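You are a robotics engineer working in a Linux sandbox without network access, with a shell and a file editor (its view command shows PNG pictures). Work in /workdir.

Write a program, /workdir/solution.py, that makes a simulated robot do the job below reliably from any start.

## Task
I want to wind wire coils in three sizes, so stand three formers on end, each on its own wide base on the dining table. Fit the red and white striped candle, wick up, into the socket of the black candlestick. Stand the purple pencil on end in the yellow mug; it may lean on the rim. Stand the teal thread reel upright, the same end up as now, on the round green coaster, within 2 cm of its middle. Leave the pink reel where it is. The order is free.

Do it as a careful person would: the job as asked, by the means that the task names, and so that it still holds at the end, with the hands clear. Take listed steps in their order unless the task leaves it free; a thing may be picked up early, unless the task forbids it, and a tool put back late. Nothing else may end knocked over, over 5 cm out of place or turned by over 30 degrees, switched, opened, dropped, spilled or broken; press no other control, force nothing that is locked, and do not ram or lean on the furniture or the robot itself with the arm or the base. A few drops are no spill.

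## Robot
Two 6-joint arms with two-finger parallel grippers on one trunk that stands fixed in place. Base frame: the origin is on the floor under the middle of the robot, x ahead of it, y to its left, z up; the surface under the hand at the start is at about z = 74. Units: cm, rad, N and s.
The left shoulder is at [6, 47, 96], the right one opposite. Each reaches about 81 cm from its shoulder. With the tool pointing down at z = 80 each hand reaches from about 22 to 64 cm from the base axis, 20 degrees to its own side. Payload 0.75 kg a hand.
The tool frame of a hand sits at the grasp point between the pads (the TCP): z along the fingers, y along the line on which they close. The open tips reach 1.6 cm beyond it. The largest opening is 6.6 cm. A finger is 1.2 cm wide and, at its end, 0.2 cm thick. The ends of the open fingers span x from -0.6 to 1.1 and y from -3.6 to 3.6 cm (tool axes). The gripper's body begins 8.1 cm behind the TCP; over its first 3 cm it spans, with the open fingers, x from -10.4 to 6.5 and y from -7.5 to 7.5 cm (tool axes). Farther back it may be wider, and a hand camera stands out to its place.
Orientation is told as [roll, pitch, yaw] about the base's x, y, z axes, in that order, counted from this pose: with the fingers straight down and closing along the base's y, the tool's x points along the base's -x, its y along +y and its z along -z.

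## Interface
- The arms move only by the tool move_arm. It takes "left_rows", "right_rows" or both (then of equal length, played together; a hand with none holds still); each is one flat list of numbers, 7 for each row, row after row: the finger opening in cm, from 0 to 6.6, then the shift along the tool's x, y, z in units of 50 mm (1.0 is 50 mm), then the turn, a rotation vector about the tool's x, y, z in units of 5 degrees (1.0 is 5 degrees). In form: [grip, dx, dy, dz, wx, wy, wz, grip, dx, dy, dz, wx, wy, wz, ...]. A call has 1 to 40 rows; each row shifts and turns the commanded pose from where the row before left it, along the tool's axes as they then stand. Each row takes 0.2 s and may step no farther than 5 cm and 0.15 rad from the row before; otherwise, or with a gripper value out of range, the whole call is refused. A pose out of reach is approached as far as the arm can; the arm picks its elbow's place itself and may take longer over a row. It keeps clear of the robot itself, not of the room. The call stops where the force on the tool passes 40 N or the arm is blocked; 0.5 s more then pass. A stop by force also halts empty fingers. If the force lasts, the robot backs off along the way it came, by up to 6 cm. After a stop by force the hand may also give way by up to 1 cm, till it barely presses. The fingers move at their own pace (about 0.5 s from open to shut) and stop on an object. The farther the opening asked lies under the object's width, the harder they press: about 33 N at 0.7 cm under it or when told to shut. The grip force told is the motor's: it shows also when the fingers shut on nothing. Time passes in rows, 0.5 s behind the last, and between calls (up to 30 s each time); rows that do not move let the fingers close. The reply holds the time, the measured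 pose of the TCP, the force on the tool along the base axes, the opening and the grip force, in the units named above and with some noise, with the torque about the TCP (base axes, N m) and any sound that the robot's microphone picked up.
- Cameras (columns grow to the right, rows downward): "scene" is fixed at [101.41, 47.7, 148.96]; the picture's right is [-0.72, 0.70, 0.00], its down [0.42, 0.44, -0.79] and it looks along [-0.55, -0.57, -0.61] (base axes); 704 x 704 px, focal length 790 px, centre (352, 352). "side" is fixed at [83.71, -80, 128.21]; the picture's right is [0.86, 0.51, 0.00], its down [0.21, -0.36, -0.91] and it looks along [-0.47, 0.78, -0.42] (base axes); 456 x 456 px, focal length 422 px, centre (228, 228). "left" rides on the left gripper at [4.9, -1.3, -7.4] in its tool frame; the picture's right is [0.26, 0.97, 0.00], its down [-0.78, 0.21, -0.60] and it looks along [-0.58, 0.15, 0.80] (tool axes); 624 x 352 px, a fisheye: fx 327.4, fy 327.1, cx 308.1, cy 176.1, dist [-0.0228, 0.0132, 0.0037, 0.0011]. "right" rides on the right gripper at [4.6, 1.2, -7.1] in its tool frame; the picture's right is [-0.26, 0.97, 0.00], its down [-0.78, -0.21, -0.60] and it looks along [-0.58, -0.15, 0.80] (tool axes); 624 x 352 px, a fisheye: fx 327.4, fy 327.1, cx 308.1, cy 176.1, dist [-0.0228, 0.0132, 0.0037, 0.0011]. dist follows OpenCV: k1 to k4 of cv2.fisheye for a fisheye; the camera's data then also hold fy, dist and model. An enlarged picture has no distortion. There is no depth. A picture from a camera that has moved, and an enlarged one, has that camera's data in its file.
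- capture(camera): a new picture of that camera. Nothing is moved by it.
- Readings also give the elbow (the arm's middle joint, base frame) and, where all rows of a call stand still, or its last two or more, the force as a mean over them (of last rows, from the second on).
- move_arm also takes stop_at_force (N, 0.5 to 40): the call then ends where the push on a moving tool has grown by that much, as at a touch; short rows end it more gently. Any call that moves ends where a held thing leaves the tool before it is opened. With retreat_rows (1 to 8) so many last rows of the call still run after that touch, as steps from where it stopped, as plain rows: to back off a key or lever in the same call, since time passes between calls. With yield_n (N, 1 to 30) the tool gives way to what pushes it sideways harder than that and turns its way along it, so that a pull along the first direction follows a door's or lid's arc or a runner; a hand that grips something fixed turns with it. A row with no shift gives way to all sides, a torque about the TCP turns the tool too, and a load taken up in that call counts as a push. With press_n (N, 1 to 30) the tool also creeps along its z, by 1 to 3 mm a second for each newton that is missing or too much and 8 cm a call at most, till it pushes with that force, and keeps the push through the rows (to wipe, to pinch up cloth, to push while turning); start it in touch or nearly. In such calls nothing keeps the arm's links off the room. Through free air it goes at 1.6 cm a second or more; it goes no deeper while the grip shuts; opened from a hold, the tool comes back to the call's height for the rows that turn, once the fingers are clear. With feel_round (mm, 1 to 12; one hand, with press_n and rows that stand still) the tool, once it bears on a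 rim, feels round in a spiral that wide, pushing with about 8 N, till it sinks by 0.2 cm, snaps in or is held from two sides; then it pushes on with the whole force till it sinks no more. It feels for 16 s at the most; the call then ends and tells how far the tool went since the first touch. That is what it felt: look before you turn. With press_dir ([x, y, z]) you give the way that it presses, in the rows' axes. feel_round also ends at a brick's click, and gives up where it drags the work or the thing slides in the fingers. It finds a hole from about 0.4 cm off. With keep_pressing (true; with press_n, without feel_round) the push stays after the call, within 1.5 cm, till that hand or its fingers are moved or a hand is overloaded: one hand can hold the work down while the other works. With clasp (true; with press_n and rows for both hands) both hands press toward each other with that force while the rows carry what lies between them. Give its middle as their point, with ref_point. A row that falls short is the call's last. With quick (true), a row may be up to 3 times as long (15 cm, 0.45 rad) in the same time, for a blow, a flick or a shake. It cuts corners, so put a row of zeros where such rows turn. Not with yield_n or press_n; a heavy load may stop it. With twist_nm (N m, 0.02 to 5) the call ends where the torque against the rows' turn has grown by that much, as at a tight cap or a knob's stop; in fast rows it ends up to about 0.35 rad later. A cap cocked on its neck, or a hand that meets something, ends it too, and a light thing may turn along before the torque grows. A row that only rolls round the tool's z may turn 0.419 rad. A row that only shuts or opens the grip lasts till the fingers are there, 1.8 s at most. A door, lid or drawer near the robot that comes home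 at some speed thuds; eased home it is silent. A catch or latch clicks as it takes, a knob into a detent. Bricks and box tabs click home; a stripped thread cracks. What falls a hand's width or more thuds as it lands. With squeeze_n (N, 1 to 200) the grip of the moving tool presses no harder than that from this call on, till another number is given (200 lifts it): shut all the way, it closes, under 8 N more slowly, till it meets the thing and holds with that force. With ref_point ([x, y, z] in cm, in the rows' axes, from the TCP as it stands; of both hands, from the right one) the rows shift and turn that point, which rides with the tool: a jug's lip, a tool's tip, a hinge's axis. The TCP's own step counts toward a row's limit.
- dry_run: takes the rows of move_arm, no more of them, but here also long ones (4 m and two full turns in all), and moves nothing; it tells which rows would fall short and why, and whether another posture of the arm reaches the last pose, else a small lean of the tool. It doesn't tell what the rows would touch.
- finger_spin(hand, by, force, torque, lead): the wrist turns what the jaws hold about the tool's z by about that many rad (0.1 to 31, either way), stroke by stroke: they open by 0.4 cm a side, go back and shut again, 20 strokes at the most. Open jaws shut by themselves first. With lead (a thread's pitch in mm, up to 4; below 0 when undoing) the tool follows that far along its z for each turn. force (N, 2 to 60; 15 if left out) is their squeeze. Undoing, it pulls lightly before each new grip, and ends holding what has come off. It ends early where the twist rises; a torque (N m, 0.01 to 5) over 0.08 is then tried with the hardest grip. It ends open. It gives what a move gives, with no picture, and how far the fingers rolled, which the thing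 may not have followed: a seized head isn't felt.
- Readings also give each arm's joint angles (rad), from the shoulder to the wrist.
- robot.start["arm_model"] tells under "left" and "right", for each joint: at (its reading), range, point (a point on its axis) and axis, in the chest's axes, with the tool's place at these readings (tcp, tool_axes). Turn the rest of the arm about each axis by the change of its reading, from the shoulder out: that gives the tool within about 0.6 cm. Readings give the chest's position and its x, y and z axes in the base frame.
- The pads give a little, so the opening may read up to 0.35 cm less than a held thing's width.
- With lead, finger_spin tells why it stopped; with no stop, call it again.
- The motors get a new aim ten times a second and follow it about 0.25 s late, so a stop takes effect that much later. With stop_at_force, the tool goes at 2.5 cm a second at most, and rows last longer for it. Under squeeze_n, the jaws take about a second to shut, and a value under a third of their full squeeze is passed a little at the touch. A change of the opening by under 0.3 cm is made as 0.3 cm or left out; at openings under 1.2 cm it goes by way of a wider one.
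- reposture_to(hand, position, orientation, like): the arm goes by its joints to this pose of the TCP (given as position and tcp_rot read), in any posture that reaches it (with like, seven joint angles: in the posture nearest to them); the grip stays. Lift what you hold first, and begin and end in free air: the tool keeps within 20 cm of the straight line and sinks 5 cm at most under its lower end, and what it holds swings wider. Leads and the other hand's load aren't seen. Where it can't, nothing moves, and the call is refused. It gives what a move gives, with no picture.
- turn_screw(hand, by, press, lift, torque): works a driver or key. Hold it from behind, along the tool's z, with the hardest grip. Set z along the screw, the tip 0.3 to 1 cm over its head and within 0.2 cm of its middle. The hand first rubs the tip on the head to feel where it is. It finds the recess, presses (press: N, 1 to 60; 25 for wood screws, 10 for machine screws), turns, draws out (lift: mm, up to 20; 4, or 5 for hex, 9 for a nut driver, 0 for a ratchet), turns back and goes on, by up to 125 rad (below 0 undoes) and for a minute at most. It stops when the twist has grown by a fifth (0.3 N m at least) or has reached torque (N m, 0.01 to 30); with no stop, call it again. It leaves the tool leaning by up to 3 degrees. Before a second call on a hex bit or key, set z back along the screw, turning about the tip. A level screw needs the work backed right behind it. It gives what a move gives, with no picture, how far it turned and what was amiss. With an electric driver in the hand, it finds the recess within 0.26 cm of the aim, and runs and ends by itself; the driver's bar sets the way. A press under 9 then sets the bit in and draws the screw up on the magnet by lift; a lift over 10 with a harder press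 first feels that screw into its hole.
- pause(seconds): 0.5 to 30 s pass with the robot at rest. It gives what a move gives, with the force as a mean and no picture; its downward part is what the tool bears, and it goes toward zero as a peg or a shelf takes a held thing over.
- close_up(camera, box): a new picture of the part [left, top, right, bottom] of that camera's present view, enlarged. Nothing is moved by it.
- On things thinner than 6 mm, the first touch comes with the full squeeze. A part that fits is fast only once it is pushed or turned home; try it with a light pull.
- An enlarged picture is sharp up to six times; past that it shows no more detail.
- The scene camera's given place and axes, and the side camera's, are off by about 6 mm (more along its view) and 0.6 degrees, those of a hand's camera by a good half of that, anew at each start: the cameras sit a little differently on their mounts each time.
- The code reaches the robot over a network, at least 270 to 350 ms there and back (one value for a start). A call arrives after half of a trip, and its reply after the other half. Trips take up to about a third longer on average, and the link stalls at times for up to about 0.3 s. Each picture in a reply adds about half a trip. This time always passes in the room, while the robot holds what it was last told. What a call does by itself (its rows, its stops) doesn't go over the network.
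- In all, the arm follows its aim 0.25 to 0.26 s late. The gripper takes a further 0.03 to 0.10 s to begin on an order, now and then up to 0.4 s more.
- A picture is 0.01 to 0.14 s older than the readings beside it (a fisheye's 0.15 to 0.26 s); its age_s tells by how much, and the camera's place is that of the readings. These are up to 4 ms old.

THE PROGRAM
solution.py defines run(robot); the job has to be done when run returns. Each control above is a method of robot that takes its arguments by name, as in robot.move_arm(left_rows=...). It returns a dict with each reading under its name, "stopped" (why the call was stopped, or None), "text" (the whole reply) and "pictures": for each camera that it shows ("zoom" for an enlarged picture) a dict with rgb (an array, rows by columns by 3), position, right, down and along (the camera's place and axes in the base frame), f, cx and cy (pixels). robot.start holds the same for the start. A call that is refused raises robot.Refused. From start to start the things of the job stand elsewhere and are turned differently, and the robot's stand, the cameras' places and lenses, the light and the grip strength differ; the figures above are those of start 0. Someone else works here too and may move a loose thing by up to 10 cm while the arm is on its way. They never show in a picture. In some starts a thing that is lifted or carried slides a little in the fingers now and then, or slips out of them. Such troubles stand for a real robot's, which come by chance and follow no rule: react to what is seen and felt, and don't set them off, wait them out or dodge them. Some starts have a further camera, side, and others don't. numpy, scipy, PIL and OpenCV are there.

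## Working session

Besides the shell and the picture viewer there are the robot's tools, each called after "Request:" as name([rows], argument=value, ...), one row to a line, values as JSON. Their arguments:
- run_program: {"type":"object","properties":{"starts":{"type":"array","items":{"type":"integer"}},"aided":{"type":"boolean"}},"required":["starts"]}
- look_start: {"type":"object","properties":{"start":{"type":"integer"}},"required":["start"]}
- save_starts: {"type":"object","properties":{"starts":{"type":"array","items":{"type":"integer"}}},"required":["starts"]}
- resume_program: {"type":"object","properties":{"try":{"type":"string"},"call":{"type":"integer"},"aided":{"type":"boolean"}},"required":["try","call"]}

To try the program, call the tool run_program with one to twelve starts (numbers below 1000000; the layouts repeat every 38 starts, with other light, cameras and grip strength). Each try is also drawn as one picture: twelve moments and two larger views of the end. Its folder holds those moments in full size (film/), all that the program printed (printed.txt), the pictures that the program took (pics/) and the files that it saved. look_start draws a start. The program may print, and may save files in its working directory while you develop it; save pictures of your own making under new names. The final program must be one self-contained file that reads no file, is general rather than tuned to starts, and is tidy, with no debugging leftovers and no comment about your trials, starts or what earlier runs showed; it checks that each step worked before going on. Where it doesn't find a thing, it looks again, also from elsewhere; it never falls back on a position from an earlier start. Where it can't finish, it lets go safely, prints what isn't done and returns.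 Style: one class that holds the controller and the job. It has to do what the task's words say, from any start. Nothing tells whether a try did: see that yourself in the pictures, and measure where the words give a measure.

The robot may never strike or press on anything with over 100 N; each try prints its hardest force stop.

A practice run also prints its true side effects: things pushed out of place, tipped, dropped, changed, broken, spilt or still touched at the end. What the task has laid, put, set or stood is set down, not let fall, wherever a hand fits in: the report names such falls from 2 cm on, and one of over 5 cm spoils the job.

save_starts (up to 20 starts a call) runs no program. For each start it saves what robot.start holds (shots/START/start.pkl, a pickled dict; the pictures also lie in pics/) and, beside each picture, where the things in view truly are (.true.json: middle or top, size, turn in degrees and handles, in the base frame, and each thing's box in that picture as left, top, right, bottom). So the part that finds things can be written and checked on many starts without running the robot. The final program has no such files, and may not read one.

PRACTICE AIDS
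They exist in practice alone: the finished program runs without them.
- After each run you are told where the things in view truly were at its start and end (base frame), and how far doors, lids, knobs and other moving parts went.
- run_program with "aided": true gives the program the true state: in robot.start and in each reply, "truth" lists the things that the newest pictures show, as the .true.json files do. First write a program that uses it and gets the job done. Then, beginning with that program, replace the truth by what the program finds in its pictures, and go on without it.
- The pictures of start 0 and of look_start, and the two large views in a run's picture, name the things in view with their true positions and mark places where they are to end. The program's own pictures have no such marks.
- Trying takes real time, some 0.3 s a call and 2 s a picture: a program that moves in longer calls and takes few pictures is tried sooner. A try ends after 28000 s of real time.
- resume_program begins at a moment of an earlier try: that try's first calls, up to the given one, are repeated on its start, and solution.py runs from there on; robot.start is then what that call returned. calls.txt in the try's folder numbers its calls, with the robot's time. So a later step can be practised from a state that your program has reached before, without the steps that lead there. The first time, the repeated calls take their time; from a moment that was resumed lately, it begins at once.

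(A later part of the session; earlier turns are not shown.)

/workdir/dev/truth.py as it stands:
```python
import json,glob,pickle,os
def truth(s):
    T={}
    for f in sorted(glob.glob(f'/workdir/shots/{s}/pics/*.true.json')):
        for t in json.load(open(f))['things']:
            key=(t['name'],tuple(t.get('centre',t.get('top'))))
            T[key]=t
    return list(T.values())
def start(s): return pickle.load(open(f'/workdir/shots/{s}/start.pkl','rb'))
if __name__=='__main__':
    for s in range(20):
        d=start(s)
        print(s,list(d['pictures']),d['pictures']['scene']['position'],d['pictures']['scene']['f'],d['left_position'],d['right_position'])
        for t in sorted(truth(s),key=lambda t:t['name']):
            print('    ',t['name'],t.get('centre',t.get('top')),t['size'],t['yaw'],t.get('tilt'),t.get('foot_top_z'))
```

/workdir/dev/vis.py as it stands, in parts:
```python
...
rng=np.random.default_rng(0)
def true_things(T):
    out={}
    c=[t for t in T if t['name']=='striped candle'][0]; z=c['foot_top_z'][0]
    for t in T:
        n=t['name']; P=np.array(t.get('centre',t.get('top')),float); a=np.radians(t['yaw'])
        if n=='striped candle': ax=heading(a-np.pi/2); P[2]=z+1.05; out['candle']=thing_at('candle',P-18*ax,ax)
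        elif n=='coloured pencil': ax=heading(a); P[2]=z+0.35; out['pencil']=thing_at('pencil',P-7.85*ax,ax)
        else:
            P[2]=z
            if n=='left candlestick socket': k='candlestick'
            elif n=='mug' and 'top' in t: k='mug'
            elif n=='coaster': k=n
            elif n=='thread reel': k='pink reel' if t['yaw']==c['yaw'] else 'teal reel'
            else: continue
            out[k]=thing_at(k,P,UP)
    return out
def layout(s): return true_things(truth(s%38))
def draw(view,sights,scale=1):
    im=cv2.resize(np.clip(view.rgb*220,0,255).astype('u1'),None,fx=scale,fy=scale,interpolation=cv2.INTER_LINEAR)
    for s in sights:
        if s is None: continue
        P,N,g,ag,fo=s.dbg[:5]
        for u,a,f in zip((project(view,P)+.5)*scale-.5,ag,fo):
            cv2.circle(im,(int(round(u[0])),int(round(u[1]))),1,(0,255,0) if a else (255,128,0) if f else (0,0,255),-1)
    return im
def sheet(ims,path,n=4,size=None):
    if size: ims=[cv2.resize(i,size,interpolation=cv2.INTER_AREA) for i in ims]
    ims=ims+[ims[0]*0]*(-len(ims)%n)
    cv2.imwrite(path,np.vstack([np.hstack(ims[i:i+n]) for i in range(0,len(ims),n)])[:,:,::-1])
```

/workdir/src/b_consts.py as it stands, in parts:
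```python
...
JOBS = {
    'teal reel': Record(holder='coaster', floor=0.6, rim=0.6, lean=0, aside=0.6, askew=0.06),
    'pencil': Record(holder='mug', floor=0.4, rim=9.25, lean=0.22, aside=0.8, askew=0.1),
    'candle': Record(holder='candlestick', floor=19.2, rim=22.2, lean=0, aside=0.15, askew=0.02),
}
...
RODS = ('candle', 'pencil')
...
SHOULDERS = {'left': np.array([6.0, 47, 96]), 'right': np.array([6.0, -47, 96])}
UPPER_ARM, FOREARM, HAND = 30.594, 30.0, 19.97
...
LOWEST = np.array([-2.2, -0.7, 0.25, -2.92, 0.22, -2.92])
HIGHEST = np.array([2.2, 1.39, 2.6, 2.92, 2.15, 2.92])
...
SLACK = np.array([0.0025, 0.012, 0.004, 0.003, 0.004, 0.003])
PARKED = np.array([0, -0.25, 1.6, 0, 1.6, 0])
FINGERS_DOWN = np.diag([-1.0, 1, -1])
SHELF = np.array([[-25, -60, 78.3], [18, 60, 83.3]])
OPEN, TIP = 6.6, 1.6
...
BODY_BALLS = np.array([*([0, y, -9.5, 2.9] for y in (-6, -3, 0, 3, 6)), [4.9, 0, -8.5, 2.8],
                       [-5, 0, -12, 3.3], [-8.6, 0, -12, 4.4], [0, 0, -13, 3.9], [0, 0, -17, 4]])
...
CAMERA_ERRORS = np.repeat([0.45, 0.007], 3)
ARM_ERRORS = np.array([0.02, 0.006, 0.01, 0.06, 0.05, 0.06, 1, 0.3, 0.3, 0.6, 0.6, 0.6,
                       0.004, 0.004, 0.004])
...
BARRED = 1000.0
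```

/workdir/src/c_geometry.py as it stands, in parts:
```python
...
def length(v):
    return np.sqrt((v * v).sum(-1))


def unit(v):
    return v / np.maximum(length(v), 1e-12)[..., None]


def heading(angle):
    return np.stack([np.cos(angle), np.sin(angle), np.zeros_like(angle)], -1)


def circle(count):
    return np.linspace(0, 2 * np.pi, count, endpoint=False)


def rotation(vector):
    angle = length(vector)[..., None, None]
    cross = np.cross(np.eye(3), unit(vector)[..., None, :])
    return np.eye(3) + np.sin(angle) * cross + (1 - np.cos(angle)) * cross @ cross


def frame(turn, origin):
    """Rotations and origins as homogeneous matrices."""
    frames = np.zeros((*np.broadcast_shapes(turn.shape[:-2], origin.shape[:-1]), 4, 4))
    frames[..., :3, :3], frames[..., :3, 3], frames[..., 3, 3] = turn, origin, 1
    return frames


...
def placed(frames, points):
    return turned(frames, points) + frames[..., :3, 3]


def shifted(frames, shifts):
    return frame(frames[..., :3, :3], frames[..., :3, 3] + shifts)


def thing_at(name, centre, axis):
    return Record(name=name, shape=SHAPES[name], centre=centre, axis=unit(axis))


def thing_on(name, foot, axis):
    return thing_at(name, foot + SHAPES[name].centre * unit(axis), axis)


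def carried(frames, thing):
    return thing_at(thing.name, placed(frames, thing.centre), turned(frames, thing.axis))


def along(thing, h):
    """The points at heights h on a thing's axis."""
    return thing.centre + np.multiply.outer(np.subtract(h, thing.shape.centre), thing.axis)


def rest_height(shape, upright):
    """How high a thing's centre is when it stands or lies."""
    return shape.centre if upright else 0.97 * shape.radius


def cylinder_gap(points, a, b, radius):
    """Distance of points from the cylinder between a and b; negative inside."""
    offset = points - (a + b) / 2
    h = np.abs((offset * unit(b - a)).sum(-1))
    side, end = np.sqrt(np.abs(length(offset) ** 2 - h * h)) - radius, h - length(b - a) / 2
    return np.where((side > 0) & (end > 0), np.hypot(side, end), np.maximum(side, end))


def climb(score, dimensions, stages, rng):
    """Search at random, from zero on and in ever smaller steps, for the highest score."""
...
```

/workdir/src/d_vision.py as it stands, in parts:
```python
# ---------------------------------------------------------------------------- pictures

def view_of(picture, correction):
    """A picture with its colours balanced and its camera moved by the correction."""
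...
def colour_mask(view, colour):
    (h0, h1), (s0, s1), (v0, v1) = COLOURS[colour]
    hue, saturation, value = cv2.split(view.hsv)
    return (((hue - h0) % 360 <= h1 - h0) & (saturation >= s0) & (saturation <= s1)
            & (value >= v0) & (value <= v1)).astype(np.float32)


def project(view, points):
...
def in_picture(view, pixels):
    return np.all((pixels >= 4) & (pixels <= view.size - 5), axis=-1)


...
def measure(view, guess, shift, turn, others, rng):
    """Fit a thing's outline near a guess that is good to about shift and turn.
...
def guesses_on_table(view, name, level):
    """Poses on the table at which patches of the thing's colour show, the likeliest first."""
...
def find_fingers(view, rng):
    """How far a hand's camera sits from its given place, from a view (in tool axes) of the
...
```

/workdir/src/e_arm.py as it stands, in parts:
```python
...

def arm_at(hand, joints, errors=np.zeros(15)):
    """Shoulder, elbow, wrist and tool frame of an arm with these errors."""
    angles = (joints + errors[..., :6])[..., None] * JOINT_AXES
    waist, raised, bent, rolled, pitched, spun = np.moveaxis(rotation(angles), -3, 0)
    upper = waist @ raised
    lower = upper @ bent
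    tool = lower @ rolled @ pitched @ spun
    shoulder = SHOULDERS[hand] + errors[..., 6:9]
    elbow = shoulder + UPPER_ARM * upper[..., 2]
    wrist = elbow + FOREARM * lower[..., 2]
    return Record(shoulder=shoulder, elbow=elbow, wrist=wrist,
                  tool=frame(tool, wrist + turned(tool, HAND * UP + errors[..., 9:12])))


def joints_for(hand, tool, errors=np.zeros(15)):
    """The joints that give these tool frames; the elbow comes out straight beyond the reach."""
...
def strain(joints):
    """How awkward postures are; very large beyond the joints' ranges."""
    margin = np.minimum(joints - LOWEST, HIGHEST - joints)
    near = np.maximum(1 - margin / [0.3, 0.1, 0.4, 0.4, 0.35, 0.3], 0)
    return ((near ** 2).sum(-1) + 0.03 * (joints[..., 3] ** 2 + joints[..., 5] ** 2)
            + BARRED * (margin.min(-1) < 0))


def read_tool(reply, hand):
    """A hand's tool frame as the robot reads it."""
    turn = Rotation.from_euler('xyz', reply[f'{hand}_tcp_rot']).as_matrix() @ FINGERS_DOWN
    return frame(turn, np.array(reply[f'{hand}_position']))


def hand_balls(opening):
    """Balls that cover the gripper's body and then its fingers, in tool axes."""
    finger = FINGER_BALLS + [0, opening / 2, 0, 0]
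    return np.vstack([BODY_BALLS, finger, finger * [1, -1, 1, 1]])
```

```bash
cd /workdir; cat > src/f_grasp.py <<'EOF'
def approach_opening(thing):
    return 2 * thing.shape.radius + (1.5 if thing.name in RODS else 2.0)


def grasps_of(thing):
    """Ways to pinch a thing: the tool frames, and how much each is to be avoided."""
    shape, upright = thing.shape, thing.axis[2] > 0.7
    bearing = np.arctan2(thing.axis[1], thing.axis[0])
    heights = {'candle': [17.5], 'pencil': [3.2, 12.5]}.get(thing.name, [2.7 if upright else 2.3])
    yaw, roll, pitch, h = np.array(list(product(
        circle(24) if upright else [bearing, bearing + np.pi],
        [0] if upright else np.linspace(-0.3, 0.3, 7), np.linspace(-1, 1, 11), heights))).T
    slope = 0 if upright else -np.arcsin(thing.axis[2]) * np.cos(yaw - bearing)
    level = rotation(np.outer(roll, AHEAD)) @ rotation(np.outer(pitch, LEFT)) @ FINGERS_DOWN
    turns = rotation(np.outer(yaw, UP)) @ rotation(np.outer(slope, LEFT)) @ level
    # The fingers go as deep as the lowest corner of their tips allows over the table.
    lowest = TIP * level[:, 2, 2] - np.abs(level[:, 2, :2]) @ [0.5, approach_opening(thing) / 2]
    room = (h if upright else shape.radius) - min(0.25 * shape.radius, 0.2)
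    depth = np.maximum((lowest + room) / level[:, 2, 2], 0.4)
    cost = 0.6 * pitch ** 2 + 12 * roll ** 2 + 3 * np.maximum(depth - 0.9, 0) ** 2
    return (frame(turns, along(thing, h) - depth[:, None] * turns[:, :, 2]),
            cost + BARRED * (depth > TIP))


def end_frame(held):
    """The tool frame as seen from the lower end of a held thing, whose axis is then z."""
    ends = along(held, [0, held.shape.length])
    if held.name == 'pencil':
        ends = ends[np.argsort(-length(ends))]
    up = unit(ends[1] - ends[0])
    across = unit(LEFT - up[1] * up)
    turn = np.array([np.cross(across, up), across, up])
    return frame(turn, -turn @ ends[0])


def seats_in(holder, job):
    """Frames for the lower end of a thing that is set into its holder, from all sides."""
    turns = (rotation(np.outer(circle(36), UP))[:, None]
             @ rotation(np.outer(np.unique([-job.lean, job.lean]), LEFT))).reshape(-1, 3, 3)
    aside = (job.rim - job.floor) / 2 * turns[:, :, 2] * [1, 1, 0]
    return frame(turns, along(holder, job.floor) - aside)


def guesses_in(holder, name):
    """Poses in which a thing comes to rest in its holder."""
    floor = along(holder, JOBS[name].floor)
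    if name != 'pencil':
        return [thing_on(name, floor, UP)]
    leaning = [thing_on(name, floor - 2.2 * way, UP + 0.6 * way) for way in heading(circle(6))]
    return leaning + [thing_on(name, along(one, one.shape.length), -one.axis) for one in leaning]


def bulk_of(thing):
    """Cylinders (both ends, radius) that cover a thing; a mug's handle may be on any side."""
    parts = {'candlestick': [(0, 1.6, 4.5), (0, 22.2, 1.8)], 'mug': [(0, 9.3, 4.1), (2, 8, 7)]}
    return [(*along(thing, [low, high]), radius) for low, high, radius
            in parts.get(thing.name, [(0, thing.shape.length, thing.shape.radius)])]


def crowding(gap, wanted):
    return 3 * np.maximum(1 - gap / wanted, 0) ** 2


def damped(misfit):
    """Weigh a misfit down by how large its first row is, so that a false one does no harm."""
    return misfit / np.sqrt(1 + misfit[0] @ misfit[0] / 12)


def unknowns(expected, spread):
    """Values for the adjustment to find."""
    return Record(x=np.array(expected, float), expected=np.array(expected, float), spread=spread)


EOF
cat > src/g_class.py <<'EOF'
class Job:
    """Finds the things, drives the arms and does the job."""

    def __init__(self, robot):
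        self.robot = robot
        self.rng = np.random.default_rng(0)
        start = robot.start
        self.fixed = {camera: view_of(picture, np.eye(4))
                      for camera, picture in start['pictures'].items() if camera not in SHOULDERS}
        self.joints = {hand: joints_for(hand, read_tool(start, hand)) for hand in SHOULDERS}
        self.lead = {hand: np.zeros(6) for hand in SHOULDERS}
        self.opening = {hand: OPEN for hand in SHOULDERS}
        self.width = dict(self.opening)
        self.mounts = {hand: [] for hand in SHOULDERS}
        self.errors = {camera: unknowns(np.zeros(6), CAMERA_ERRORS) for camera in self.fixed}
        self.errors.update({hand: unknowns(np.zeros(15), ARM_ERRORS) for hand in SHOULDERS})
        self.table = unknowns([74], 1.0)
        self.stays = {}
        self.shots = []
        self.missing = set(SHAPES)
        self.way_out = None

    # ------------------------------------------------------------------------ what is where

    @property
    def level(self):
        return self.table.x[..., 0]

    def arm(self, hand, joints=None):
        return arm_at(hand, self.joints[hand] if joints is None else joints, self.errors[hand].x)

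    def posture(self, hand, tool):
        return joints_for(hand, tool, self.errors[hand].x)

    def pose_of(self, stay, joints):
        thing = thing_at(stay.name, stay.x[..., :3], stay.x[..., 3:])
        return carried(self.arm(stay.hand, joints[stay.hand]).tool, thing) if stay.hand else thing

    def thing(self, name):
        return self.pose_of(self.stays[name], self.joints)

    def others(self, name):
        return [self.thing(other) for other in self.stays if other != name]

    def load(self, hand):
        """What a hand holds, in its tool axes, or None."""
        return next((thing_at(stay.name, stay.x[:3], stay.x[3:])
                     for stay in self.stays.values() if stay.hand == hand), None)

    def begin_stay(self, thing, shift, turn, hand=None, facing_known=True):
        """Note that a thing is now about here, in a hand or not, and stays so until it is moved."""
        floor = None
        if hand:
            thing = carried(np.linalg.inv(self.arm(hand).tool), thing)
        elif thing.name not in RODS or abs(thing.axis[2]) < 0.5:
            floor = 0.0
            if thing.name == 'teal reel' and 'coaster' in self.stays:
                coaster = self.thing('coaster')
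                if length((thing.centre - coaster.centre)[:2]) < coaster.shape.radius:
                    floor = coaster.shape.length
        pinch = thing.centre + (UP - thing.centre) @ thing.axis * thing.axis
        self.stays[thing.name] = Record(
            **vars(unknowns([*thing.centre, *thing.axis], np.repeat([shift, turn], 3))),
            name=thing.name, hand=hand, floor=floor, pinch=pinch * [1, 0, 1], sighted=False,
            facing=self.stays[thing.name].facing if facing_known else 0.0)

    def correction(self, shot):
        """The move that takes a shot's camera from its given place to its true one."""
        errors = self.errors[shot.camera].x
        turn = rotation(errors[..., -3:])
        if shot.camera in self.fixed:
            eye = self.fixed[shot.camera].eye
            return frame(turn, eye + errors[..., :3] - turn @ eye)
        hand, joints = shot.camera, shot.joints[shot.camera]
        mount = np.median(self.mounts[hand] or [np.zeros(3)], axis=0)
        return (self.arm(hand, joints).tool @ frame(turn, mount)
                @ np.linalg.inv(arm_at(hand, joints).tool))

    def misfits(self, stays):
        """How far the stays are from their sightings, and from resting or being pinched."""
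        for shot in self.shots:
            back = np.linalg.inv(self.correction(shot))
            for sighting in shot.sightings:
                thing, seen = carried(back, self.pose_of(sighting.stay, shot.joints)), sighting.seen
                sense = np.sign(thing.axis[0] @ seen.axis)
                misfit = (np.hstack([thing.centre - seen.centre, sense * thing.axis - seen.axis])
                          @ sighting.weight)
                sighting.misfit = length(misfit[0])
                yield damped(misfit)
        for stay in stays:
            centre, axis = stay.x[:, :3], unit(stay.x[:, 3:])
            if stay.hand:
                yield damped(np.hstack([np.cross(stay.pinch - centre, axis) / 0.15,
                                        axis[:, 1:2] / 0.015]))
            elif stay.floor is not None:
                upright = stay.expected[5] > 0.7
                height = self.level + stay.floor + rest_height(SHAPES[stay.name], upright)
                yield damped(np.column_stack([(centre[:, 2] - height) / 0.04,
                                              (axis[:, :2] if upright else axis[:, 2]) / 0.002]))

    def adjust(self):
        """Fit all unknowns to all sightings, by Gauss-Newton steps."""
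        stays = list({id(sighting.stay): sighting.stay
                      for shot in self.shots for sighting in shot.sightings}.values())
        blocks = [self.table, *self.errors.values(), *stays]
        x = np.concatenate([block.x for block in blocks])
        cuts = np.cumsum([len(block.x) for block in blocks])[:-1]

        def assign(values):
            for block, part in zip(blocks, np.split(values, cuts, axis=-1)):
                block.x = part

        for _ in range(8):
            assign(x + 1e-5 * np.eye(len(x) + 1, len(x), -1))
            misfit = np.hstack([*((block.x - block.expected) / block.spread for block in blocks),
                                *self.misfits(stays)])
            slopes = (misfit[1:] - misfit[0]) / 1e-5
            step = np.linalg.solve(slopes @ slopes.T, slopes @ misfit[0])
            x = x - step
            if length(step @ slopes) < 0.3:
                break
        assign(x)

    # ------------------------------------------------------------------------ looking

    def shot(self, camera, picture):
        return Record(camera=camera, picture=picture, joints=dict(self.joints), sightings=[])

    def capture(self, camera):
        return self.shot(camera, self.robot.capture(camera=camera)['pictures'][camera])

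    def enlarge(self, camera, middle, half):
        size = self.fixed[camera].size
        half = min(half, size.min() / 2)
        middle = np.clip(middle, half, size - half)
        box = [float(edge) for edge in (*(middle - half), *(middle + half))]
        return self.shot(camera, self.robot.close_up(camera=camera, box=box)['pictures']['zoom'])

    def close_ups(self, names):
        """An enlarged shot of these things from each fixed camera that has them in view."""
        things = [self.thing(name) for name in names]
        points = np.array([end + way * (thing.shape.radius + 1.5) for thing in things
                           for end in along(thing, [0, thing.shape.length])
                           for way in (*np.eye(3), *-np.eye(3))])
        shots = []
        for camera, view in self.fixed.items():
            pixels = project(view, points)
            if in_picture(view, pixels).any():
                low, high = np.clip([pixels.min(0), pixels.max(0)], 0, view.size)
                shots.append(self.enlarge(camera, (low + high) / 2, max(*(high - low) / 2, 60)))
        return shots

    def calibrating_shots(self, hand):
        return [shot for shot in self.shots if shot.camera == hand and len(shot.sightings) > 1]

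    def doubt(self, camera):
        """By what angle a camera's aim may still be off."""
        if camera in self.fixed:
            return 0.01
        return max(0.015, 0.1 * 0.6 ** len(self.calibrating_shots(camera)))

    def track(self, shots, names):
        """Sight known things where they are expected, and adjust. Gives the names sighted."""
        news = {}
        for shot in shots:
            correction, doubt = self.correction(shot), self.doubt(shot.camera)
            view, back = view_of(shot.picture, correction), np.linalg.inv(correction)
            shot.view = view  # DEV
            for stay in [self.stays[name] for name in names if name in self.stays]:
                guess, others = self.pose_of(stay, shot.joints), self.others(stay.name)
                if not in_picture(view, project(view, along(guess, guess.shape.h))).any():
                    continue
                shift, turn = (0.2, 0.01) if stay.sighted else stay.spread[2:4]
                sighting = measure(view, guess, shift + doubt * length(guess.centre - view.eye),
                                   turn + doubt, others, self.rng)
                if sighting is None:
                    continue
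                blur = np.eye(6) + np.repeat([0.03, 0.002], 3)[:, None] ** 2 * sighting.information
                values, vectors = np.linalg.eigh(sighting.information @ np.linalg.inv(blur))
                sighting.weight = np.kron(np.eye(2), back[:3, :3]) @ vectors * np.abs(values) ** 0.5
                sighting.seen, sighting.stay = carried(back, sighting.thing), stay
                sighting.sure = sighting.support > 0.5 and doubt < 0.02
                if stay.name in RODS and stay.floor is not None:
                    stay.facing += facing(view, sighting.thing)
                if not shot.sightings:
                    self.shots.append(shot)
                shot.sightings.append(sighting)
                news.setdefault(stay.name, []).append(sighting)
        self.adjust()
        for name, sightings in news.items():
            self.accept(self.stays[name], sightings)
        self.missing -= set(news)
        return set(news)

    def accept(self, stay, sightings):
        """Turn a stay end for end, or begin a new one, where fresh sightings call for it."""
        if stay.facing < 0:
            stay.x[3:] *= -1
            stay.expected[3:] *= -1
            stay.facing *= -1
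        best = max(sightings, key=lambda sighting: sighting.support)
        if stay.sighted and best.sure and best.misfit > 8:
            sense = np.sign(best.thing.axis @ self.thing(stay.name).axis)
            self.begin_stay(thing_at(stay.name, best.thing.centre, sense * best.thing.axis),
                            3, 0.2, stay.hand)
            for sighting in sightings:
                sighting.stay = self.stays[stay.name]
            self.adjust()
        self.stays[stay.name].sighted = True

    def search(self, shots, name):
        """Look for a thing in its holder and all over the table; begin a stay where it is."""
        best, others = None, self.others(name)
        for shot in shots:
            view = view_of(shot.picture, self.correction(shot))
            guesses = list(guesses_on_table(view, name, self.level))
            if name in JOBS and JOBS[name].holder in self.stays:
                guesses += guesses_in(self.thing(JOBS[name].holder), name)
            for guess in guesses:
                shift = 2.5 if name in RODS else 0.5 + 0.4 * guess.shape.radius
                turn = 0.02 if guess.axis[2] > 0.99 else 0.12 + 0.15 * abs(guess.axis[2])
                sighting = measure(view, guess, shift, turn, others, self.rng)
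                if sighting is None:
                    continue
                ray = sighting.thing.centre - view.eye
                stretch = (guess.centre - view.eye)[2] / ray[2]
                score = (sighting.support * min(1, 0.4 + 1.2 * sighting.shown)
                         - 2 * abs(stretch - 1) - abs(sighting.thing.axis[2] - guess.axis[2]))
                if score > (best.score + 0.03 if best else 0.35):
                    best = Record(score=score, thing=thing_at(name, view.eye + stretch * ray,
                                                              sighting.thing.axis))
                if score > 0.7:
                    break
        if best:
            self.begin_stay(best.thing, 1.5, 0.1, facing_known=False)
            self.track(shots, [name])

    def examine(self, shots, names):
        """Track these things in the shots, and search them for those that are missing."""
        self.track(shots, names)
        for name in SHAPES:
            if name in self.missing:
                self.search(shots, name)

    def further_looks(self):
        """Shots for finding what is missing, each set from elsewhere than the last."""
        for name in sorted(self.missing & set(self.stays)):
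            yield self.close_ups([name])
        yield [self.capture(hand) for hand in SHOULDERS]
        for hand in SHOULDERS:
            self.park(hand)
        yield [self.capture(camera) for camera in self.fixed]
        for camera, view in self.fixed.items():
            for middle in product((0.3, 0.7), repeat=2):
                yield [self.enlarge(camera, middle * view.size, 0.3 * view.size.min())]
        for (x, y), hand in product(((30, 10), (55, 10), (55, 45), (30, 60)), SHOULDERS):
            if not self.load(hand):
                self.look_at(hand, np.array([x, y * np.sign(SHOULDERS[hand][1]), self.level]))
                yield [self.capture(hand)]
                self.park(hand)

    def survey(self, needed, shots=None):
        """Find out anew where all loose things are; go on looking until the needed ones show."""
        held = {name for name, stay in self.stays.items() if stay.hand}
        self.missing = set(SHAPES) - held
        self.examine(shots or [self.capture(camera) for camera in self.fixed], sorted(self.missing))
        looks = self.further_looks()
        while self.missing & set(needed) and (shots := next(looks, None)) is not None:
            self.examine(shots, sorted(self.missing))

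    def look_at(self, hand, target):
        """Aim a hand's camera at a point, in a posture unlike those that it has looked from."""
        bearing, slant, roll, distance = self.rng.uniform(
            [0, 2.2, 0, 30], [2 * np.pi, 3.1, 2 * np.pi, 45], (1500, 4)).T
        aim = rotation(np.outer(bearing, UP)) @ rotation(np.outer(slant, LEFT))
        turns = aim @ rotation(np.outer(roll, UP)) @ rotation(0.52 * LEFT)
        postures = self.posture(hand, frame(turns, target - (distance - 8)[:, None] * aim[:, :, 2]))
        postures = postures[np.argsort(strain(postures))[:300]]
        cost = (strain(postures) + 10 * crowding(self.clearance(hand, postures), 8)
                + 0.25 * np.abs(postures - self.joints[hand]).max(1))
        for shot in self.calibrating_shots(hand):
            cost += np.exp(-(((postures - shot.joints[hand]) / [0.3, 0.3, 0.4, 0.7, 0.5, 1]) ** 2)).sum(1)
        self.travel(hand, postures[cost.argmin()])

    def calibrate(self, hand):
        """Find an arm's errors and its camera's seat by looking at the things from five sides."""
        for _ in range(10):
            if len(self.calibrating_shots(hand)) >= 5 and len(self.mounts[hand]) >= 3:
                return
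            centres = np.array([self.thing(name).centre for name in self.stays])
            self.look_at(hand, centres.mean(0) + 0.15 * (SHOULDERS[hand] - centres.mean(0)) * [0, 1, 0])
            shot = self.capture(hand)
            mount = find_fingers(view_of(shot.picture, np.linalg.inv(
                arm_at(hand, self.joints[hand]).tool)), self.rng)
            if mount is not None:
                self.mounts[hand].append(mount)
            self.examine([shot], list(self.stays))
        raise RuntimeError(f'the {hand} arm could not be calibrated')

    # ------------------------------------------------------------------------ planning

    def clearance(self, hand, postures, opening=None, load=None, touch=()):
        """The least gap between an arm, with its load, and anything else.

        Fingers and load may touch what is named in touch.
        """
        load = load or self.load(hand)
        balls = hand_balls(opening or self.width[hand])
        if load:
            spine = along(load, np.linspace(0, load.shape.length, int(load.shape.length / 2) + 1))
            balls = np.vstack([balls, np.insert(spine, 3, load.shape.radius, axis=1)])
        arm = self.arm(hand, postures[..., None, :])
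        forearm = arm.elbow + np.linspace(0, 1, 6)[:, None] * (arm.wrist - arm.elbow)
        points = np.concatenate([forearm, placed(arm.tool, balls[:, :3])], axis=-2)
        radii = np.r_[np.full(6, 5.0), balls[:, 3]]
        body = 6 + len(BODY_BALLS)
        other = self.arm(other_hand(hand))
        robot = [(other.shoulder, other.elbow, 7), (other.elbow, other.wrist, 5),
                 (*placed(other.tool, np.outer([-HAND - 5, TIP], UP)), 11),
                 *((shoulder - 13 * UP, shoulder + 5 * UP, 10) for shoulder in SHOULDERS.values())]
        gaps = [('table', points[..., 2] - self.level),
                ('robot', length(points - np.clip(points, *SHELF))),
                *(('robot', cylinder_gap(points, *part)) for part in robot),
                *((thing.name, cylinder_gap(points, *part))
                  for thing in self.others(load and load.name) for part in bulk_of(thing))]
        least = [(gap - radii)[..., :body if name in touch else None].min(-1) for name, gap in gaps]
        for link in ((arm.shoulder, arm.elbow, 5), (arm.elbow, forearm[..., 4:5, :], 2)):
            least.append((cylinder_gap(points, *link) - radii)[..., 6:].min(-1) + 3)
        return np.min(least, axis=0)

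    def line_cost(self, hand, tools, way, **contact):
        """The cost of moving the tool straight between each frame and that frame shifted by way."""
        line = shifted(tools[..., None, :, :], np.linspace(0, 1, 4)[:, None] * way[..., None, :])
        postures = self.posture(hand, line)
        jump = np.abs(np.diff(postures, axis=-2)).max((-2, -1))
        cost = strain(postures).max(-1) + BARRED * (jump > 0.5)
        open_ = cost < BARRED
        gap = self.clearance(hand, postures[open_], **contact).min(-1)
        cost[open_] += crowding(gap, 2.5) + BARRED * (gap < 0)
        return cost

    def seat_costs(self, hand, load, seats):
        """The cost of lowering a load onto each seat and of drawing the open hand back."""
        job, tools = JOBS[load.name], seats @ end_frame(load)
        return self.line_cost(hand, tools, (job.rim - job.floor + HOVER) * UP, load=load,
                              opening=OPEN, touch=('table', job.holder))

    def plan_grasp(self, thing, seats):
        """The best grasp from which the thing can be set onto one of the seats, or None."""
        best = Record(cost=BARRED)
        tools, dislike = grasps_of(thing)
        contact = dict(opening=approach_opening(thing), touch=('table', thing.name))
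        backwards = -tools[:, :3, 2]
        upwards = unit(UP - tools[:, :3, 1] * tools[:, 2:3, 1])
        for hand in SHOULDERS:
            ways = APPROACH * np.array([unit(upwards + 0.5 * backwards), backwards])
            costs = self.line_cost(hand, tools, ways, **contact) + dislike + [[0], [0.1]]
            for index in np.argsort(costs.min(0)):
                cost, way = costs[:, index].min(), ways[costs[:, index].argmin(), index]
                if cost >= best.cost:
                    break
                load = carried(np.linalg.inv(tools[index]), thing)
                cost += self.seat_costs(hand, load, seats).min()
                if cost < best.cost:
                    best = Record(cost=cost, hand=hand, index=index, way=way, tool=tools[index])
        return best if best.cost < BARRED else None

    def route(self, hand, goal):
        """Postures that lead to the goal by two points on the way, well clear of everything."""
        ends = np.array([self.joints[hand], goal])
        least = min(self.clearance(hand, ends).min() - 0.3, 0.3)

        def paths(trials, count):
            offsets = np.zeros((len(trials), 4, 6))
            offsets[:, 1:3] = 0.35 * trials[:, 1:].reshape(-1, 2, 6) * [1, 1, 1, 2, 1.5, 2]
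            offsets[:, 1:3, 1] -= 0.3 * np.abs(trials[:, :1])
            corners = ends[0] + np.outer([0, 0.15, 0.85, 1], ends[1] - ends[0]) + offsets
            corners[:, 1:3] = np.clip(corners[:, 1:3], LOWEST + 0.05, HIGHEST)
            legs = np.linspace(corners[:, :-1], corners[:, 1:], count, endpoint=False, axis=2)
            return np.concatenate([legs.reshape(len(trials), -1, 6), corners[:, -1:]], axis=1)

        def score(trials):
            postures = paths(trials, 8)
            gaps = self.clearance(hand, postures)
            steps = (length(np.diff(self.arm(hand, postures).tool[..., :3, 3], axis=1)) / 30
                     + length(np.diff(postures, axis=1)) / 2)
            near = crowding(np.minimum(gaps[:, 1:], gaps[:, :-1]), 6)
            return -(steps * (1 + 2 * near)).sum(1) - 20 * np.maximum(least - gaps.min(1), 0)

        direct = paths(np.zeros((1, 13)), 30)[0]
        if self.clearance(hand, direct).min() > 5:
            return direct
        for size in (0.5, 0.9, 1.4):
            stages = [(size, 60), (size / 2, 40), (size / 4, 40), (size / 8, 30)]
            path = paths(climb(score, 13, stages, self.rng)[None], 30)[0]
            if self.clearance(hand, path).min() >= least:
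                return path
        raise RuntimeError(f'the {hand} arm has no free way')

    # ------------------------------------------------------------------------ moving

    def play(self, hand, aims):
        """Send the arm through these aims for its joints, one to a row, from the first on."""
        tools = arm_at(hand, aims).tool
        steps = np.linalg.inv(tools[:-1]) @ tools[1:]
        rows = np.column_stack([np.full(len(steps), self.opening[hand]), steps[:, :3, 3] / 5,
                                Rotation.from_matrix(steps[:, :3, :3]).as_rotvec(degrees=True) / 5])
        for part in np.array_split(rows, -(-len(rows) // 40)):
            reply = self.robot.move_arm(**{f'{hand}_rows': part.ravel().tolist()})
            self.joints = {side: joints_for(side, read_tool(reply, side)) for side in SHOULDERS}
            self.width[hand], load = reply[f'{hand}_width'], self.load(hand)
            if reply['stopped']:
                self.lead[hand] = np.zeros(6)
            if load and self.width[hand] < 0.6 * load.shape.radius:
                self.begin_stay(self.thing(load.name), 3, 0.3)
                raise RuntimeError(f'the {load.name} has slipped out of the fingers')
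            if reply['stopped']:
                raise RuntimeError(f'the {hand} arm was stopped: {reply["stopped"]}')

    def follow(self, hand, path, pace=1.0):
        """Move along closely spaced postures, gently at both ends, leading each joint's friction."""
        tools = arm_at(hand, path).tool
        turns = Rotation.from_matrix(tools[:, :3, :3])
        effort = np.maximum(length(np.diff(tools[:, :3, 3], axis=0)) / 2.8,
                            (turns[:-1].inv() * turns[1:]).magnitude() / 0.1) / pace
        progress = np.r_[0, np.cumsum(effort + 1e-9)]
        rows = np.arange(int(progress[-1] + 3.5))
        speed = np.minimum(np.minimum((rows + 1) / 3, (len(rows) - rows) / 4), 1)
        stations = np.r_[0, np.cumsum(speed)] * progress[-1] / speed.sum()
        postures = np.column_stack([np.interp(stations, progress, joint) for joint in path.T])
        aims, turning_point = [postures[0] + self.lead[hand]], postures[0]
        for posture in postures[1:]:
            change = posture - turning_point
            moving = (np.abs(change) > 0.0006) | (change * self.lead[hand] > 0)
            self.lead[hand] = np.where(moving, SLACK * np.sign(change), self.lead[hand])
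            turning_point = np.where(moving, posture, turning_point)
            aims.append(posture + self.lead[hand])
        self.play(hand, np.array([*aims, aims[-1]]))

    def travel(self, hand, goal):
        if np.abs(goal - self.joints[hand]).max() > 0.03:
            self.follow(hand, self.route(hand, goal))

    def park(self, hand):
        if not self.load(hand):
            self.opening[hand] = OPEN
            self.travel(hand, PARKED)

    def reach(self, hand, tool, within=np.inf, point=np.zeros(3)):
        """Move the tool straight to a frame; correct until a point of it is within that distance."""
        for _ in range(4):
            before, now = self.joints[hand], self.arm(hand).tool
            shares = np.linspace(0, 1, 12)[:, None]
            turn = Rotation.from_matrix(tool[:3, :3] @ now[:3, :3].T).as_rotvec()
            path = self.posture(hand, frame(rotation(shares * turn) @ now[:3, :3],
                                            now[:3, 3] + shares * (tool - now)[:3, 3]))
            if np.any(np.abs(np.diff(path, axis=0)) > 0.25) or path[-1, 2] < 0.1:
                raise RuntimeError(f'the {hand} arm cannot get there in a straight line')
            self.follow(hand, path, 0.35)
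            asked, made = path[-1] - before, self.joints[hand] - before
            stuck = (np.abs(asked) > 0.001) & (np.abs(made) < 0.3 * np.abs(asked))
            self.lead[hand] = np.where(stuck, 0.7, 1) * self.lead[hand]
            if length(placed(self.arm(hand).tool, point) - placed(tool, point)) < within:
                return

    def grip(self, hand, opening):
        self.opening[hand] = opening
        self.play(hand, np.tile(self.joints[hand], (4, 1)))

EOF
python - <<'EOF'
s=open('/workdir/src/b_consts.py').read().rstrip('\n')
s+="\n# From how far a grasp is approached, and how high over a rim a thing is looked at.\nAPPROACH, HOVER = 8.0, 5.0\n\n\n"
open('/workdir/src/b_consts.py','w').write(s)
s=open('/workdir/src/e_arm.py').read()
s=s.replace('''def arm_at(''','''def other_hand(hand):
    return 'left' if hand == 'right' else 'right'


def arm_at(''')
open('/workdir/src/e_arm.py','w').write(s)
s=open('/workdir/dev/vis.py').read()
s=s.replace("thing_at('candle',P","thing_on('candle',P").replace("thing_at('pencil',P","thing_on('pencil',P").replace("thing_at(k,P,UP)","thing_on(k,P,UP)")
a=s.index('def draw'); b=s.index('def sheet')
s=s[:a]+'''def draw(view,scale=1):
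    im=cv2.resize(np.clip(view.rgb*220,0,255).astype('u1'),None,fx=scale,fy=scale,interpolation=cv2.INTER_LINEAR)
    for px,ag,fo in getattr(view,'dbg',[]):
        for u,a,f in zip((px+.5)*scale-.5,ag,fo):
            cv2.circle(im,(int(round(u[0])),int(round(u[1]))),1,(0,255,0) if a else (255,128,0) if f else (0,0,255),-1)
    return im
'''+s[b:]
open('/workdir/dev/vis.py','w').write(s)
EOF
cat > dev/u1.py <<'EOF'
# first survey on the start pictures
from vis import *
from multiprocessing import Pool
def one(s):
    d=start(s); T=layout(s); t0=time.time()
    if len(sys.argv)>2: d['pictures'].pop('side')
    j=Job(Record(start=d))
    j.examine([j.shot(c,d['pictures'][c]) for c in j.fixed],[])
    o=f'{s:2d} {time.time()-t0:.1f}s miss {j.missing or ""} '
    E={n:j.thing(n).centre-T[n].centre for n in j.stays if n in T}; m=np.median(list(E.values()),0)
    for n in E:
        a=j.thing(n).axis@T[n].axis
        o+=f' {n[:2]}{n[-1]} {length(E[n]-m):.1f}'+('' if a>.998 else f' AXIS{a:.2f}')+(f'[{j.stays[n].facing:.1f}]' if n in RODS else '')
    return o+' | '+' / '.join(' '.join(f'{x.misfit:.0f}' for x in sh.sightings) for sh in j.shots)
if __name__=='__main__':
    with Pool(2) as p:
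        for o in p.imap(one,eval(sys.argv[1])): print(o)
EOF
export OMP_NUM_THREADS=1; time python dev/u1.py "range(40)"
```

```text
 0 3.7s miss   cak 0.0 mug 0.1 cor 0.1 cae 0.0[8.2] pel 0.0[0.7] tel 0.1 pil 0.1 | 0 2 1 0 2 1 1 / 1 1 1 0 1 1 1
 1 3.9s miss   cak 0.1 mug 0.1 cor 0.0 cae 0.1[8.3] pel 0.2[0.4] tel 0.0 pil 0.1 | 1 2 1 1 1 1 1 / 0 1 1 1 2 0 1
 2 5.4s miss   cak 0.1 mug 0.2 cor 0.1 cae 0.1[7.9] pel 0.0[0.9] tel 0.1 pil 0.0 | 1 1 1 0 1 0 0 / 0 1 1 1 1 1 0
 3 4.3s miss   cak 0.0 mug 0.1 cor 0.1 cae 0.1[6.6] pel 0.1[0.4] tel 0.1 pil 0.2 | 1 1 1 1 1 1 1 / 1 1 1 0 1 1 1
 4 4.3s miss   cak 0.0 mug 0.1 cor 0.1 cae 0.1[8.1] pel 0.3[1.0] tel 0.2 pil 0.1 | 1 2 1 1 1 1 1 / 0 1 1 1 1 1 1
 5 3.6s miss   cak 0.1 mug 0.1 cor 0.0 cae 0.0[3.9] pel 0.1[0.6] tel 0.1 pil 0.0 | 1 1 0 1 0 0 / 1 1 1 0 1 1 1
 6 3.5s miss   cak 0.0 mug 0.0 cor 0.1 cae 0.0[7.3] pel 0.1[0.5] tel 0.0 pil 0.0 | 1 1 1 0 1 1 1 / 0 1 1 1 5 1 1
 7 5.7s miss   cak 0.1 mug 0.1 cor 0.1 cae 0.1[8.3] pel 0.1[0.5] tel 0.1 pil 0.1 | 1 1 1 1 0 0 0 / 0 1 1 0 1 1
 8 3.3s miss   cak 0.0 mug 0.0 cor 0.0 cae 0.1[8.4] pel 0.0[0.9] tel 0.0 pil 0.0 | 0 0 1 0 0 1 0 / 0 1 1 0 1 1 0
 9 3.5s miss   cak 0.0 mug 0.2 cor 0.0 cae 0.1[6.9] pel 0.2[1.1] tel 0.0 pil 0.1 | 1 0 1 0 0 0 1 / 1 2 1 0 1 0 0
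10 3.3s miss   cak 0.0 mug 0.2 cor 0.1 cae 0.0[7.7] pel 0.0[0.9] tel 0.0 pil 0.1 | 0 1 1 1 2 1 0 / 0 1 1 0 1 0 1
11 4.1s miss   cak 0.1 mug 0.2 cor 0.1 cae 0.1[4.1] pel 0.1[0.3] tel 0.1 pil 0.1 | 1 2 1 1 0 0 0 / 1 1 0 1 0
12 4.1s miss   cak 0.1 mug 0.0 cor 0.1 cae 0.0[8.5] pel 0.0[0.9] tel 0.1 pil 0.1 | 1 2 1 1 0 0 0 / 1 1 1 1 0 0 1
13 3.6s miss   cak 0.0 mug 0.2 cor 0.0 cae 0.0[6.5] pel 0.1 AXIS-1.00[0.0] tel 0.1 pil 0.1 | 0 1 1 1 1 0 0 / 1 1 1 0 2 1 1
14 3.3s miss   cak 0.1 mug 0.0 cor 0.0 cae 0.1[6.4] pel 0.1[0.5] tel 0.1 | 0 1 1 1 1 1 / 1 2 1 1 1 1 1
15 3.7s miss   cak 0.0 mug 0.1 cor 0.0 cae 0.1[8.9] pel 0.1[0.9] tel 0.1 pil 0.1 | 1 1 1 1 2 0 1 / 1 1 1 1 1 1 0
16 4.4s miss   cak 0.1 mug 0.1 cor 0.1 cae 0.1[9.5] pel 0.5[0.4] tel 0.1 pil 0.1 | 0 2 1 1 2 0 1 / 1 1 1 1 3 1 1
17 3.8s miss   cak 0.0 mug 0.1 cor 0.0 cae 0.0[6.8] pel 0.1[0.6] tel 0.1 pil 0.1 | 1 1 1 0 1 1 1 / 1 2 1 1 2 1 0
18 3.6s miss   cak 0.1 mug 0.1 cor 0.1 cae 0.0[6.7] pel 0.0[0.9] tel 0.1 | 1 1 1 2 1 0 / 1 1 9 1 1 1 1
19 3.5s miss   cak 0.0 mug 0.1 cor 0.0 cae 0.0[7.9] pel 0.1[0.8] tel 0.1 pil 0.0 | 0 2 1 1 1 1 1 / 0 0 1 0 1 0 1
20 3.4s miss   cak 0.1 cor 0.0 cae 0.1[7.5] pel 0.1[0.5] tel 0.2 pil 0.0 | 0 1 1 0 0 0 1 / 1 0 1 0 1 1 1
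21 4.1s miss   cak 0.1 mug 0.2 cor 0.1 cae 0.1[8.5] pel 0.1[0.9] tel 0.1 pil 0.2 | 0 28 1 1 0 0 1 / 0 1 0 0 1 1 1
22 3.6s miss   cak 0.1 mug 0.1 cor 0.0 cae 0.1[6.9] pel 0.0[0.9] tel 0.1 pil 0.1 | 1 2 1 1 1 1 1 / 1 1 1 1 2 1 1
23 4.7s miss   cak 0.0 mug 0.2 cor 0.0 cae 0.1[8.8] pel 0.1[0.5] tel 0.1 pil 0.1 | 0 1 1 1 0 1 / 1 3 1 0 1 1 1
24 4.2s miss   cak 0.1 mug 0.1 cor 0.1 cae 0.1[8.8] pel 0.1[0.6] tel 0.1 pil 0.1 | 1 1 0 1 0 0 / 1 1 1 1 1 1 1
25 4.3s miss   cak 0.1 mug 0.1 cor 0.1 cae 0.1[8.0] pel 0.2[0.8] tel 0.0 pil 0.0 | 0 1 4 0 0 0 0 / 1 1 1 0 1 1 1
26 4.5s miss   cak 0.0 mug 0.1 cor 0.0 cae 0.0[8.3] pel 0.3[0.5] tel 0.1 pil 0.0 | 0 1 1 1 0 0 / 1 1 1 0 2 1 0
27 4.9s miss   cak 0.1 mug 0.1 cor 0.0 cae 0.1[7.8] pel 0.1[0.6] tel 0.0 pil 0.1 | 0 1 1 0 0 0 0 / 1 1 1 0 1 1
28 3.5s miss   cak 0.1 mug 0.1 cor 0.1 cae 0.0[6.9] pel 0.0[0.9] tel 0.1 pil 0.1 | 0 1 1 1 0 1 0 / 1 2 1 0 1 1 0
29 4.4s miss   cak 0.2 mug 0.1 cor 0.2 cae 0.2[8.0] pel 0.0[1.0] tel 0.1 pil 0.1 | 0 1 1 1 0 0 1 / 0 1 1 1 0 0 1
30 4.9s miss   cak 0.0 mug 0.3 cor 0.2 cae 0.1[6.3] pel 0.1[0.5] tel 0.0 pil 0.2 | 1 1 1 1 0 1 1 / 1 2 0 6 1 1
31 5.9s miss {'pencil'}  cak 0.1 mug 0.1 cor 0.0 cae 0.1[7.9] tel 0.1 | 1 3 1 1 0 1 / 1 1 1 0 0 1
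32 3.5s miss   cak 0.1 mug 0.1 cor 0.1 cae 0.1[8.2] pel 0.1[0.8] tel 0.2 | 0 1 1 2 0 0 / 1 0 1 0 1 1 1
33 4.5s miss   cak 0.1 mug 0.0 cor 0.0 cae 0.0[7.8] pel 0.1[1.0] tel 0.0 pil 0.1 | 1 0 1 0 2 1 1 / 0 1 1 0 1 1 0
34 3.4s miss   cak 0.1 mug 0.0 cor 0.0 cae 0.0[6.3] pel 0.1[0.3] tel 0.0 pil 0.0 | 1 1 1 0 1 1 / 1 2 1 0 1 1 0
35 3.9s miss   cak 0.1 mug 0.2 cor 0.1 cae 0.1[3.4] pel 0.2[0.9] tel 0.2 pil 0.0 | 1 2 1 0 0 1 0 / 0 1 0 1 1 0
36 5.1s miss   cak 0.0 mug 0.1 cor 0.1 cae 0.0[8.8] pel 0.1[0.8] tel 0.1 pil 0.1 | 1 50 1 0 0 1 0 / 0 1 1 0 1 0 2
37 4.1s miss   cak 0.1 mug 0.2 cor 0.1 cae 0.1[5.6] pel 0.1[0.9] tel 0.1 pil 0.0 | 0 14 1 1 1 0 / 0 1 1 0 1 1 0
38 4.7s miss   cak 0.0 mug 0.1 cor 0.1 cae 0.0[7.1] pel 0.1[1.0] tel 0.0 pil 0.1 | 1 1 1 1 1 1 0 / 1 2 1 0 1 1 0
39 3.2s miss   cak 0.1 mug 0.1 cor 0.1 cae 0.1[8.6] pel 0.0[0.8] tel 0.1 pil 0.1 | 1 0 1 1 2 0 1 / 1 1 1 1 1 0 1
real	1m22.827s
user	2m30.917s
sys	0m9.149s
```

```bash
cd /workdir; export OMP_NUM_THREADS=1; python dev/u1.py "range(40)" scene | grep -E "miss \{|AXIS| 0\.[4-9]| [1-9]\.[0-9] | [0-9][0-9]\.[0-9] "; cat > dev/u2.py <<'EOF'
from vis import *
ims=[]
for s,cam,nm in eval(sys.argv[1]):
    v=view_of(start(s)['pictures'][cam],np.eye(4)); T=layout(s)[nm]
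    R=[measure(v,T,1.5,0.1 if nm in RODS else .02,[],rng) for _ in range(8)]
    print(s,nm,[None if m is None else f'{m.support:.2f}' for m in R])
    u=project(v,T.centre).astype(int); h=int(max(30,SHAPES[nm].length*7))
    h=min(h,v.size[0]//2);u=np.clip(u,h,v.size-h); sl=np.s_[u[1]-h:u[1]+h,u[0]-h:u[0]+h]; s3=np.s_[3*(u[1]-h):3*(u[1]+h),3*(u[0]-h):3*(u[0]+h)]
    ims.append(cv2.resize(draw(v,3)[s3],(300,300)))
    ims.append(cv2.resize(np.dstack([colour_mask(v,SHAPES[nm].colour),colour_mask(v,'cream')*.5,colour_mask(v,'pale')*.5])[sl].__mul__(255).astype('u1'),(300,300),interpolation=0))
sheet(ims,'/workdir/out/a.png',4)
EOF
python dev/u2.py "[(21,'scene','mug'),(36,'scene','mug'),(37,'scene','mug'),(31,'scene','pencil'),(24,'scene','mug'),(26,'scene','mug')]"
```

```text
 1 1.9s miss   cak 0.2 mug 0.4 cor 0.2 cae 0.2[3.5] pel 0.2[0.4] tel 0.0 pil 0.1 | 1 2 1 1 1 0 0
 5 1.8s miss {'mug'}  cak 0.2 cor 0.1 cae 0.0[3.1] pel 0.2[0.5] tel 0.1 pil 0.0 | 1 1 0 1 1 0
11 1.8s miss   cak 0.1 mug 0.4 cor 0.2 cae 0.2[4.2] pel 0.2[0.2] tel 0.2 pil 0.2 | 0 2 1 1 1 0 0
13 1.9s miss   cak 0.2 mug 0.3 cor 0.2 cae 0.1[3.3] pel 0.4 AXIS-1.00[0.0] tel 0.1 pil 0.1 | 0 1 1 1 1 0 0
14 1.7s miss {'mug'}  cak 0.1 mug 0.8 cor 0.2 cae 0.1[4.1] pel 0.3[0.5] tel 0.3 | 0 1 1 0 0 0
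16 2.0s miss   cak 0.1 mug 0.1 cor 0.1 cae 0.1[4.3] pel 0.4[0.4] tel 0.1 pil 0.1 | 0 1 1 1 2 0 0
18 1.7s miss {'mug'}  cak 0.1 cor 0.1 cae 0.1[4.0] pel 0.2[0.4] tel 0.2 | 1 1 1 2 0 0
21 1.7s miss   cak 0.2 mug 0.4 cor 0.2 cae 0.1[3.9] pel 0.2[0.6] tel 0.1 pil 0.2 | 0 16 1 1 0 0 0
23 1.9s miss {'mug'}  cak 0.1 cor 0.1 cae 0.1[4.0] pel 0.1[0.5] tel 0.1 pil 0.1 | 0 1 1 1 1 1
24 2.3s miss {'mug'}  cak 0.0 cor 0.1 cae 0.1[3.7] pel 0.1[0.6] tel 0.1 pil 0.1 | 0 1 0 1 0 0
26 2.6s miss   cak 0.1 mug 19.5 cor 0.0 cae 0.0[3.9] pel 0.3[0.5] tel 0.1 pil 0.0 | 1 40 0 1 1 1 0
29 1.8s miss   cak 0.2 mug 0.4 cor 0.2 cae 0.3[3.7] pel 0.2[0.6] tel 0.3 pil 0.2 | 1 1 1 1 0 0 0
31 2.9s miss {'mug', 'pencil'}  cak 0.2 mug 0.7 cor 0.4 cae 0.1[2.8] tel 0.0 | 1 9 1 0 1
32 1.7s miss {'mug'}  cak 0.1 cor 0.2 cae 0.0[3.5] pel 0.3[0.4] tel 0.3 | 0 1 0 1 0 0
34 1.6s miss {'mug'}  cak 0.1 cor 0.1 cae 0.0[3.0] pel 0.2[0.2] tel 0.1 pil 0.1 | 1 1 1 0 1 0
37 1.7s miss {'mug'}  cak 0.2 cor 0.6 cae 0.2[3.5] pel 0.1[0.4] tel 0.1 pil 0.1 | 0 9 1 1 1 0
38 2.3s miss   cak 0.1 mug 0.4 cor 0.3 cae 0.0[3.3] pel 0.3[0.5] tel 0.2 pil 0.2 | 1 1 1 1 1 0 0
21 mug ['0.77', '0.77', '0.77', '0.77', '0.77', '0.77', '0.77', '0.77']
36 mug ['0.65', '0.66', '0.65', '0.65', '0.66', '0.65', '0.65', '0.65']
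37 mug [None, None, None, None, None, None, None, None]
31 pencil ['1.00', '0.99', '1.00', '0.99', '1.00', '1.00', '0.98', '1.00']
24 mug [None, None, None, None, None, None, None, None]
26 mug [None, None, None, None, None, None, None, None]
```

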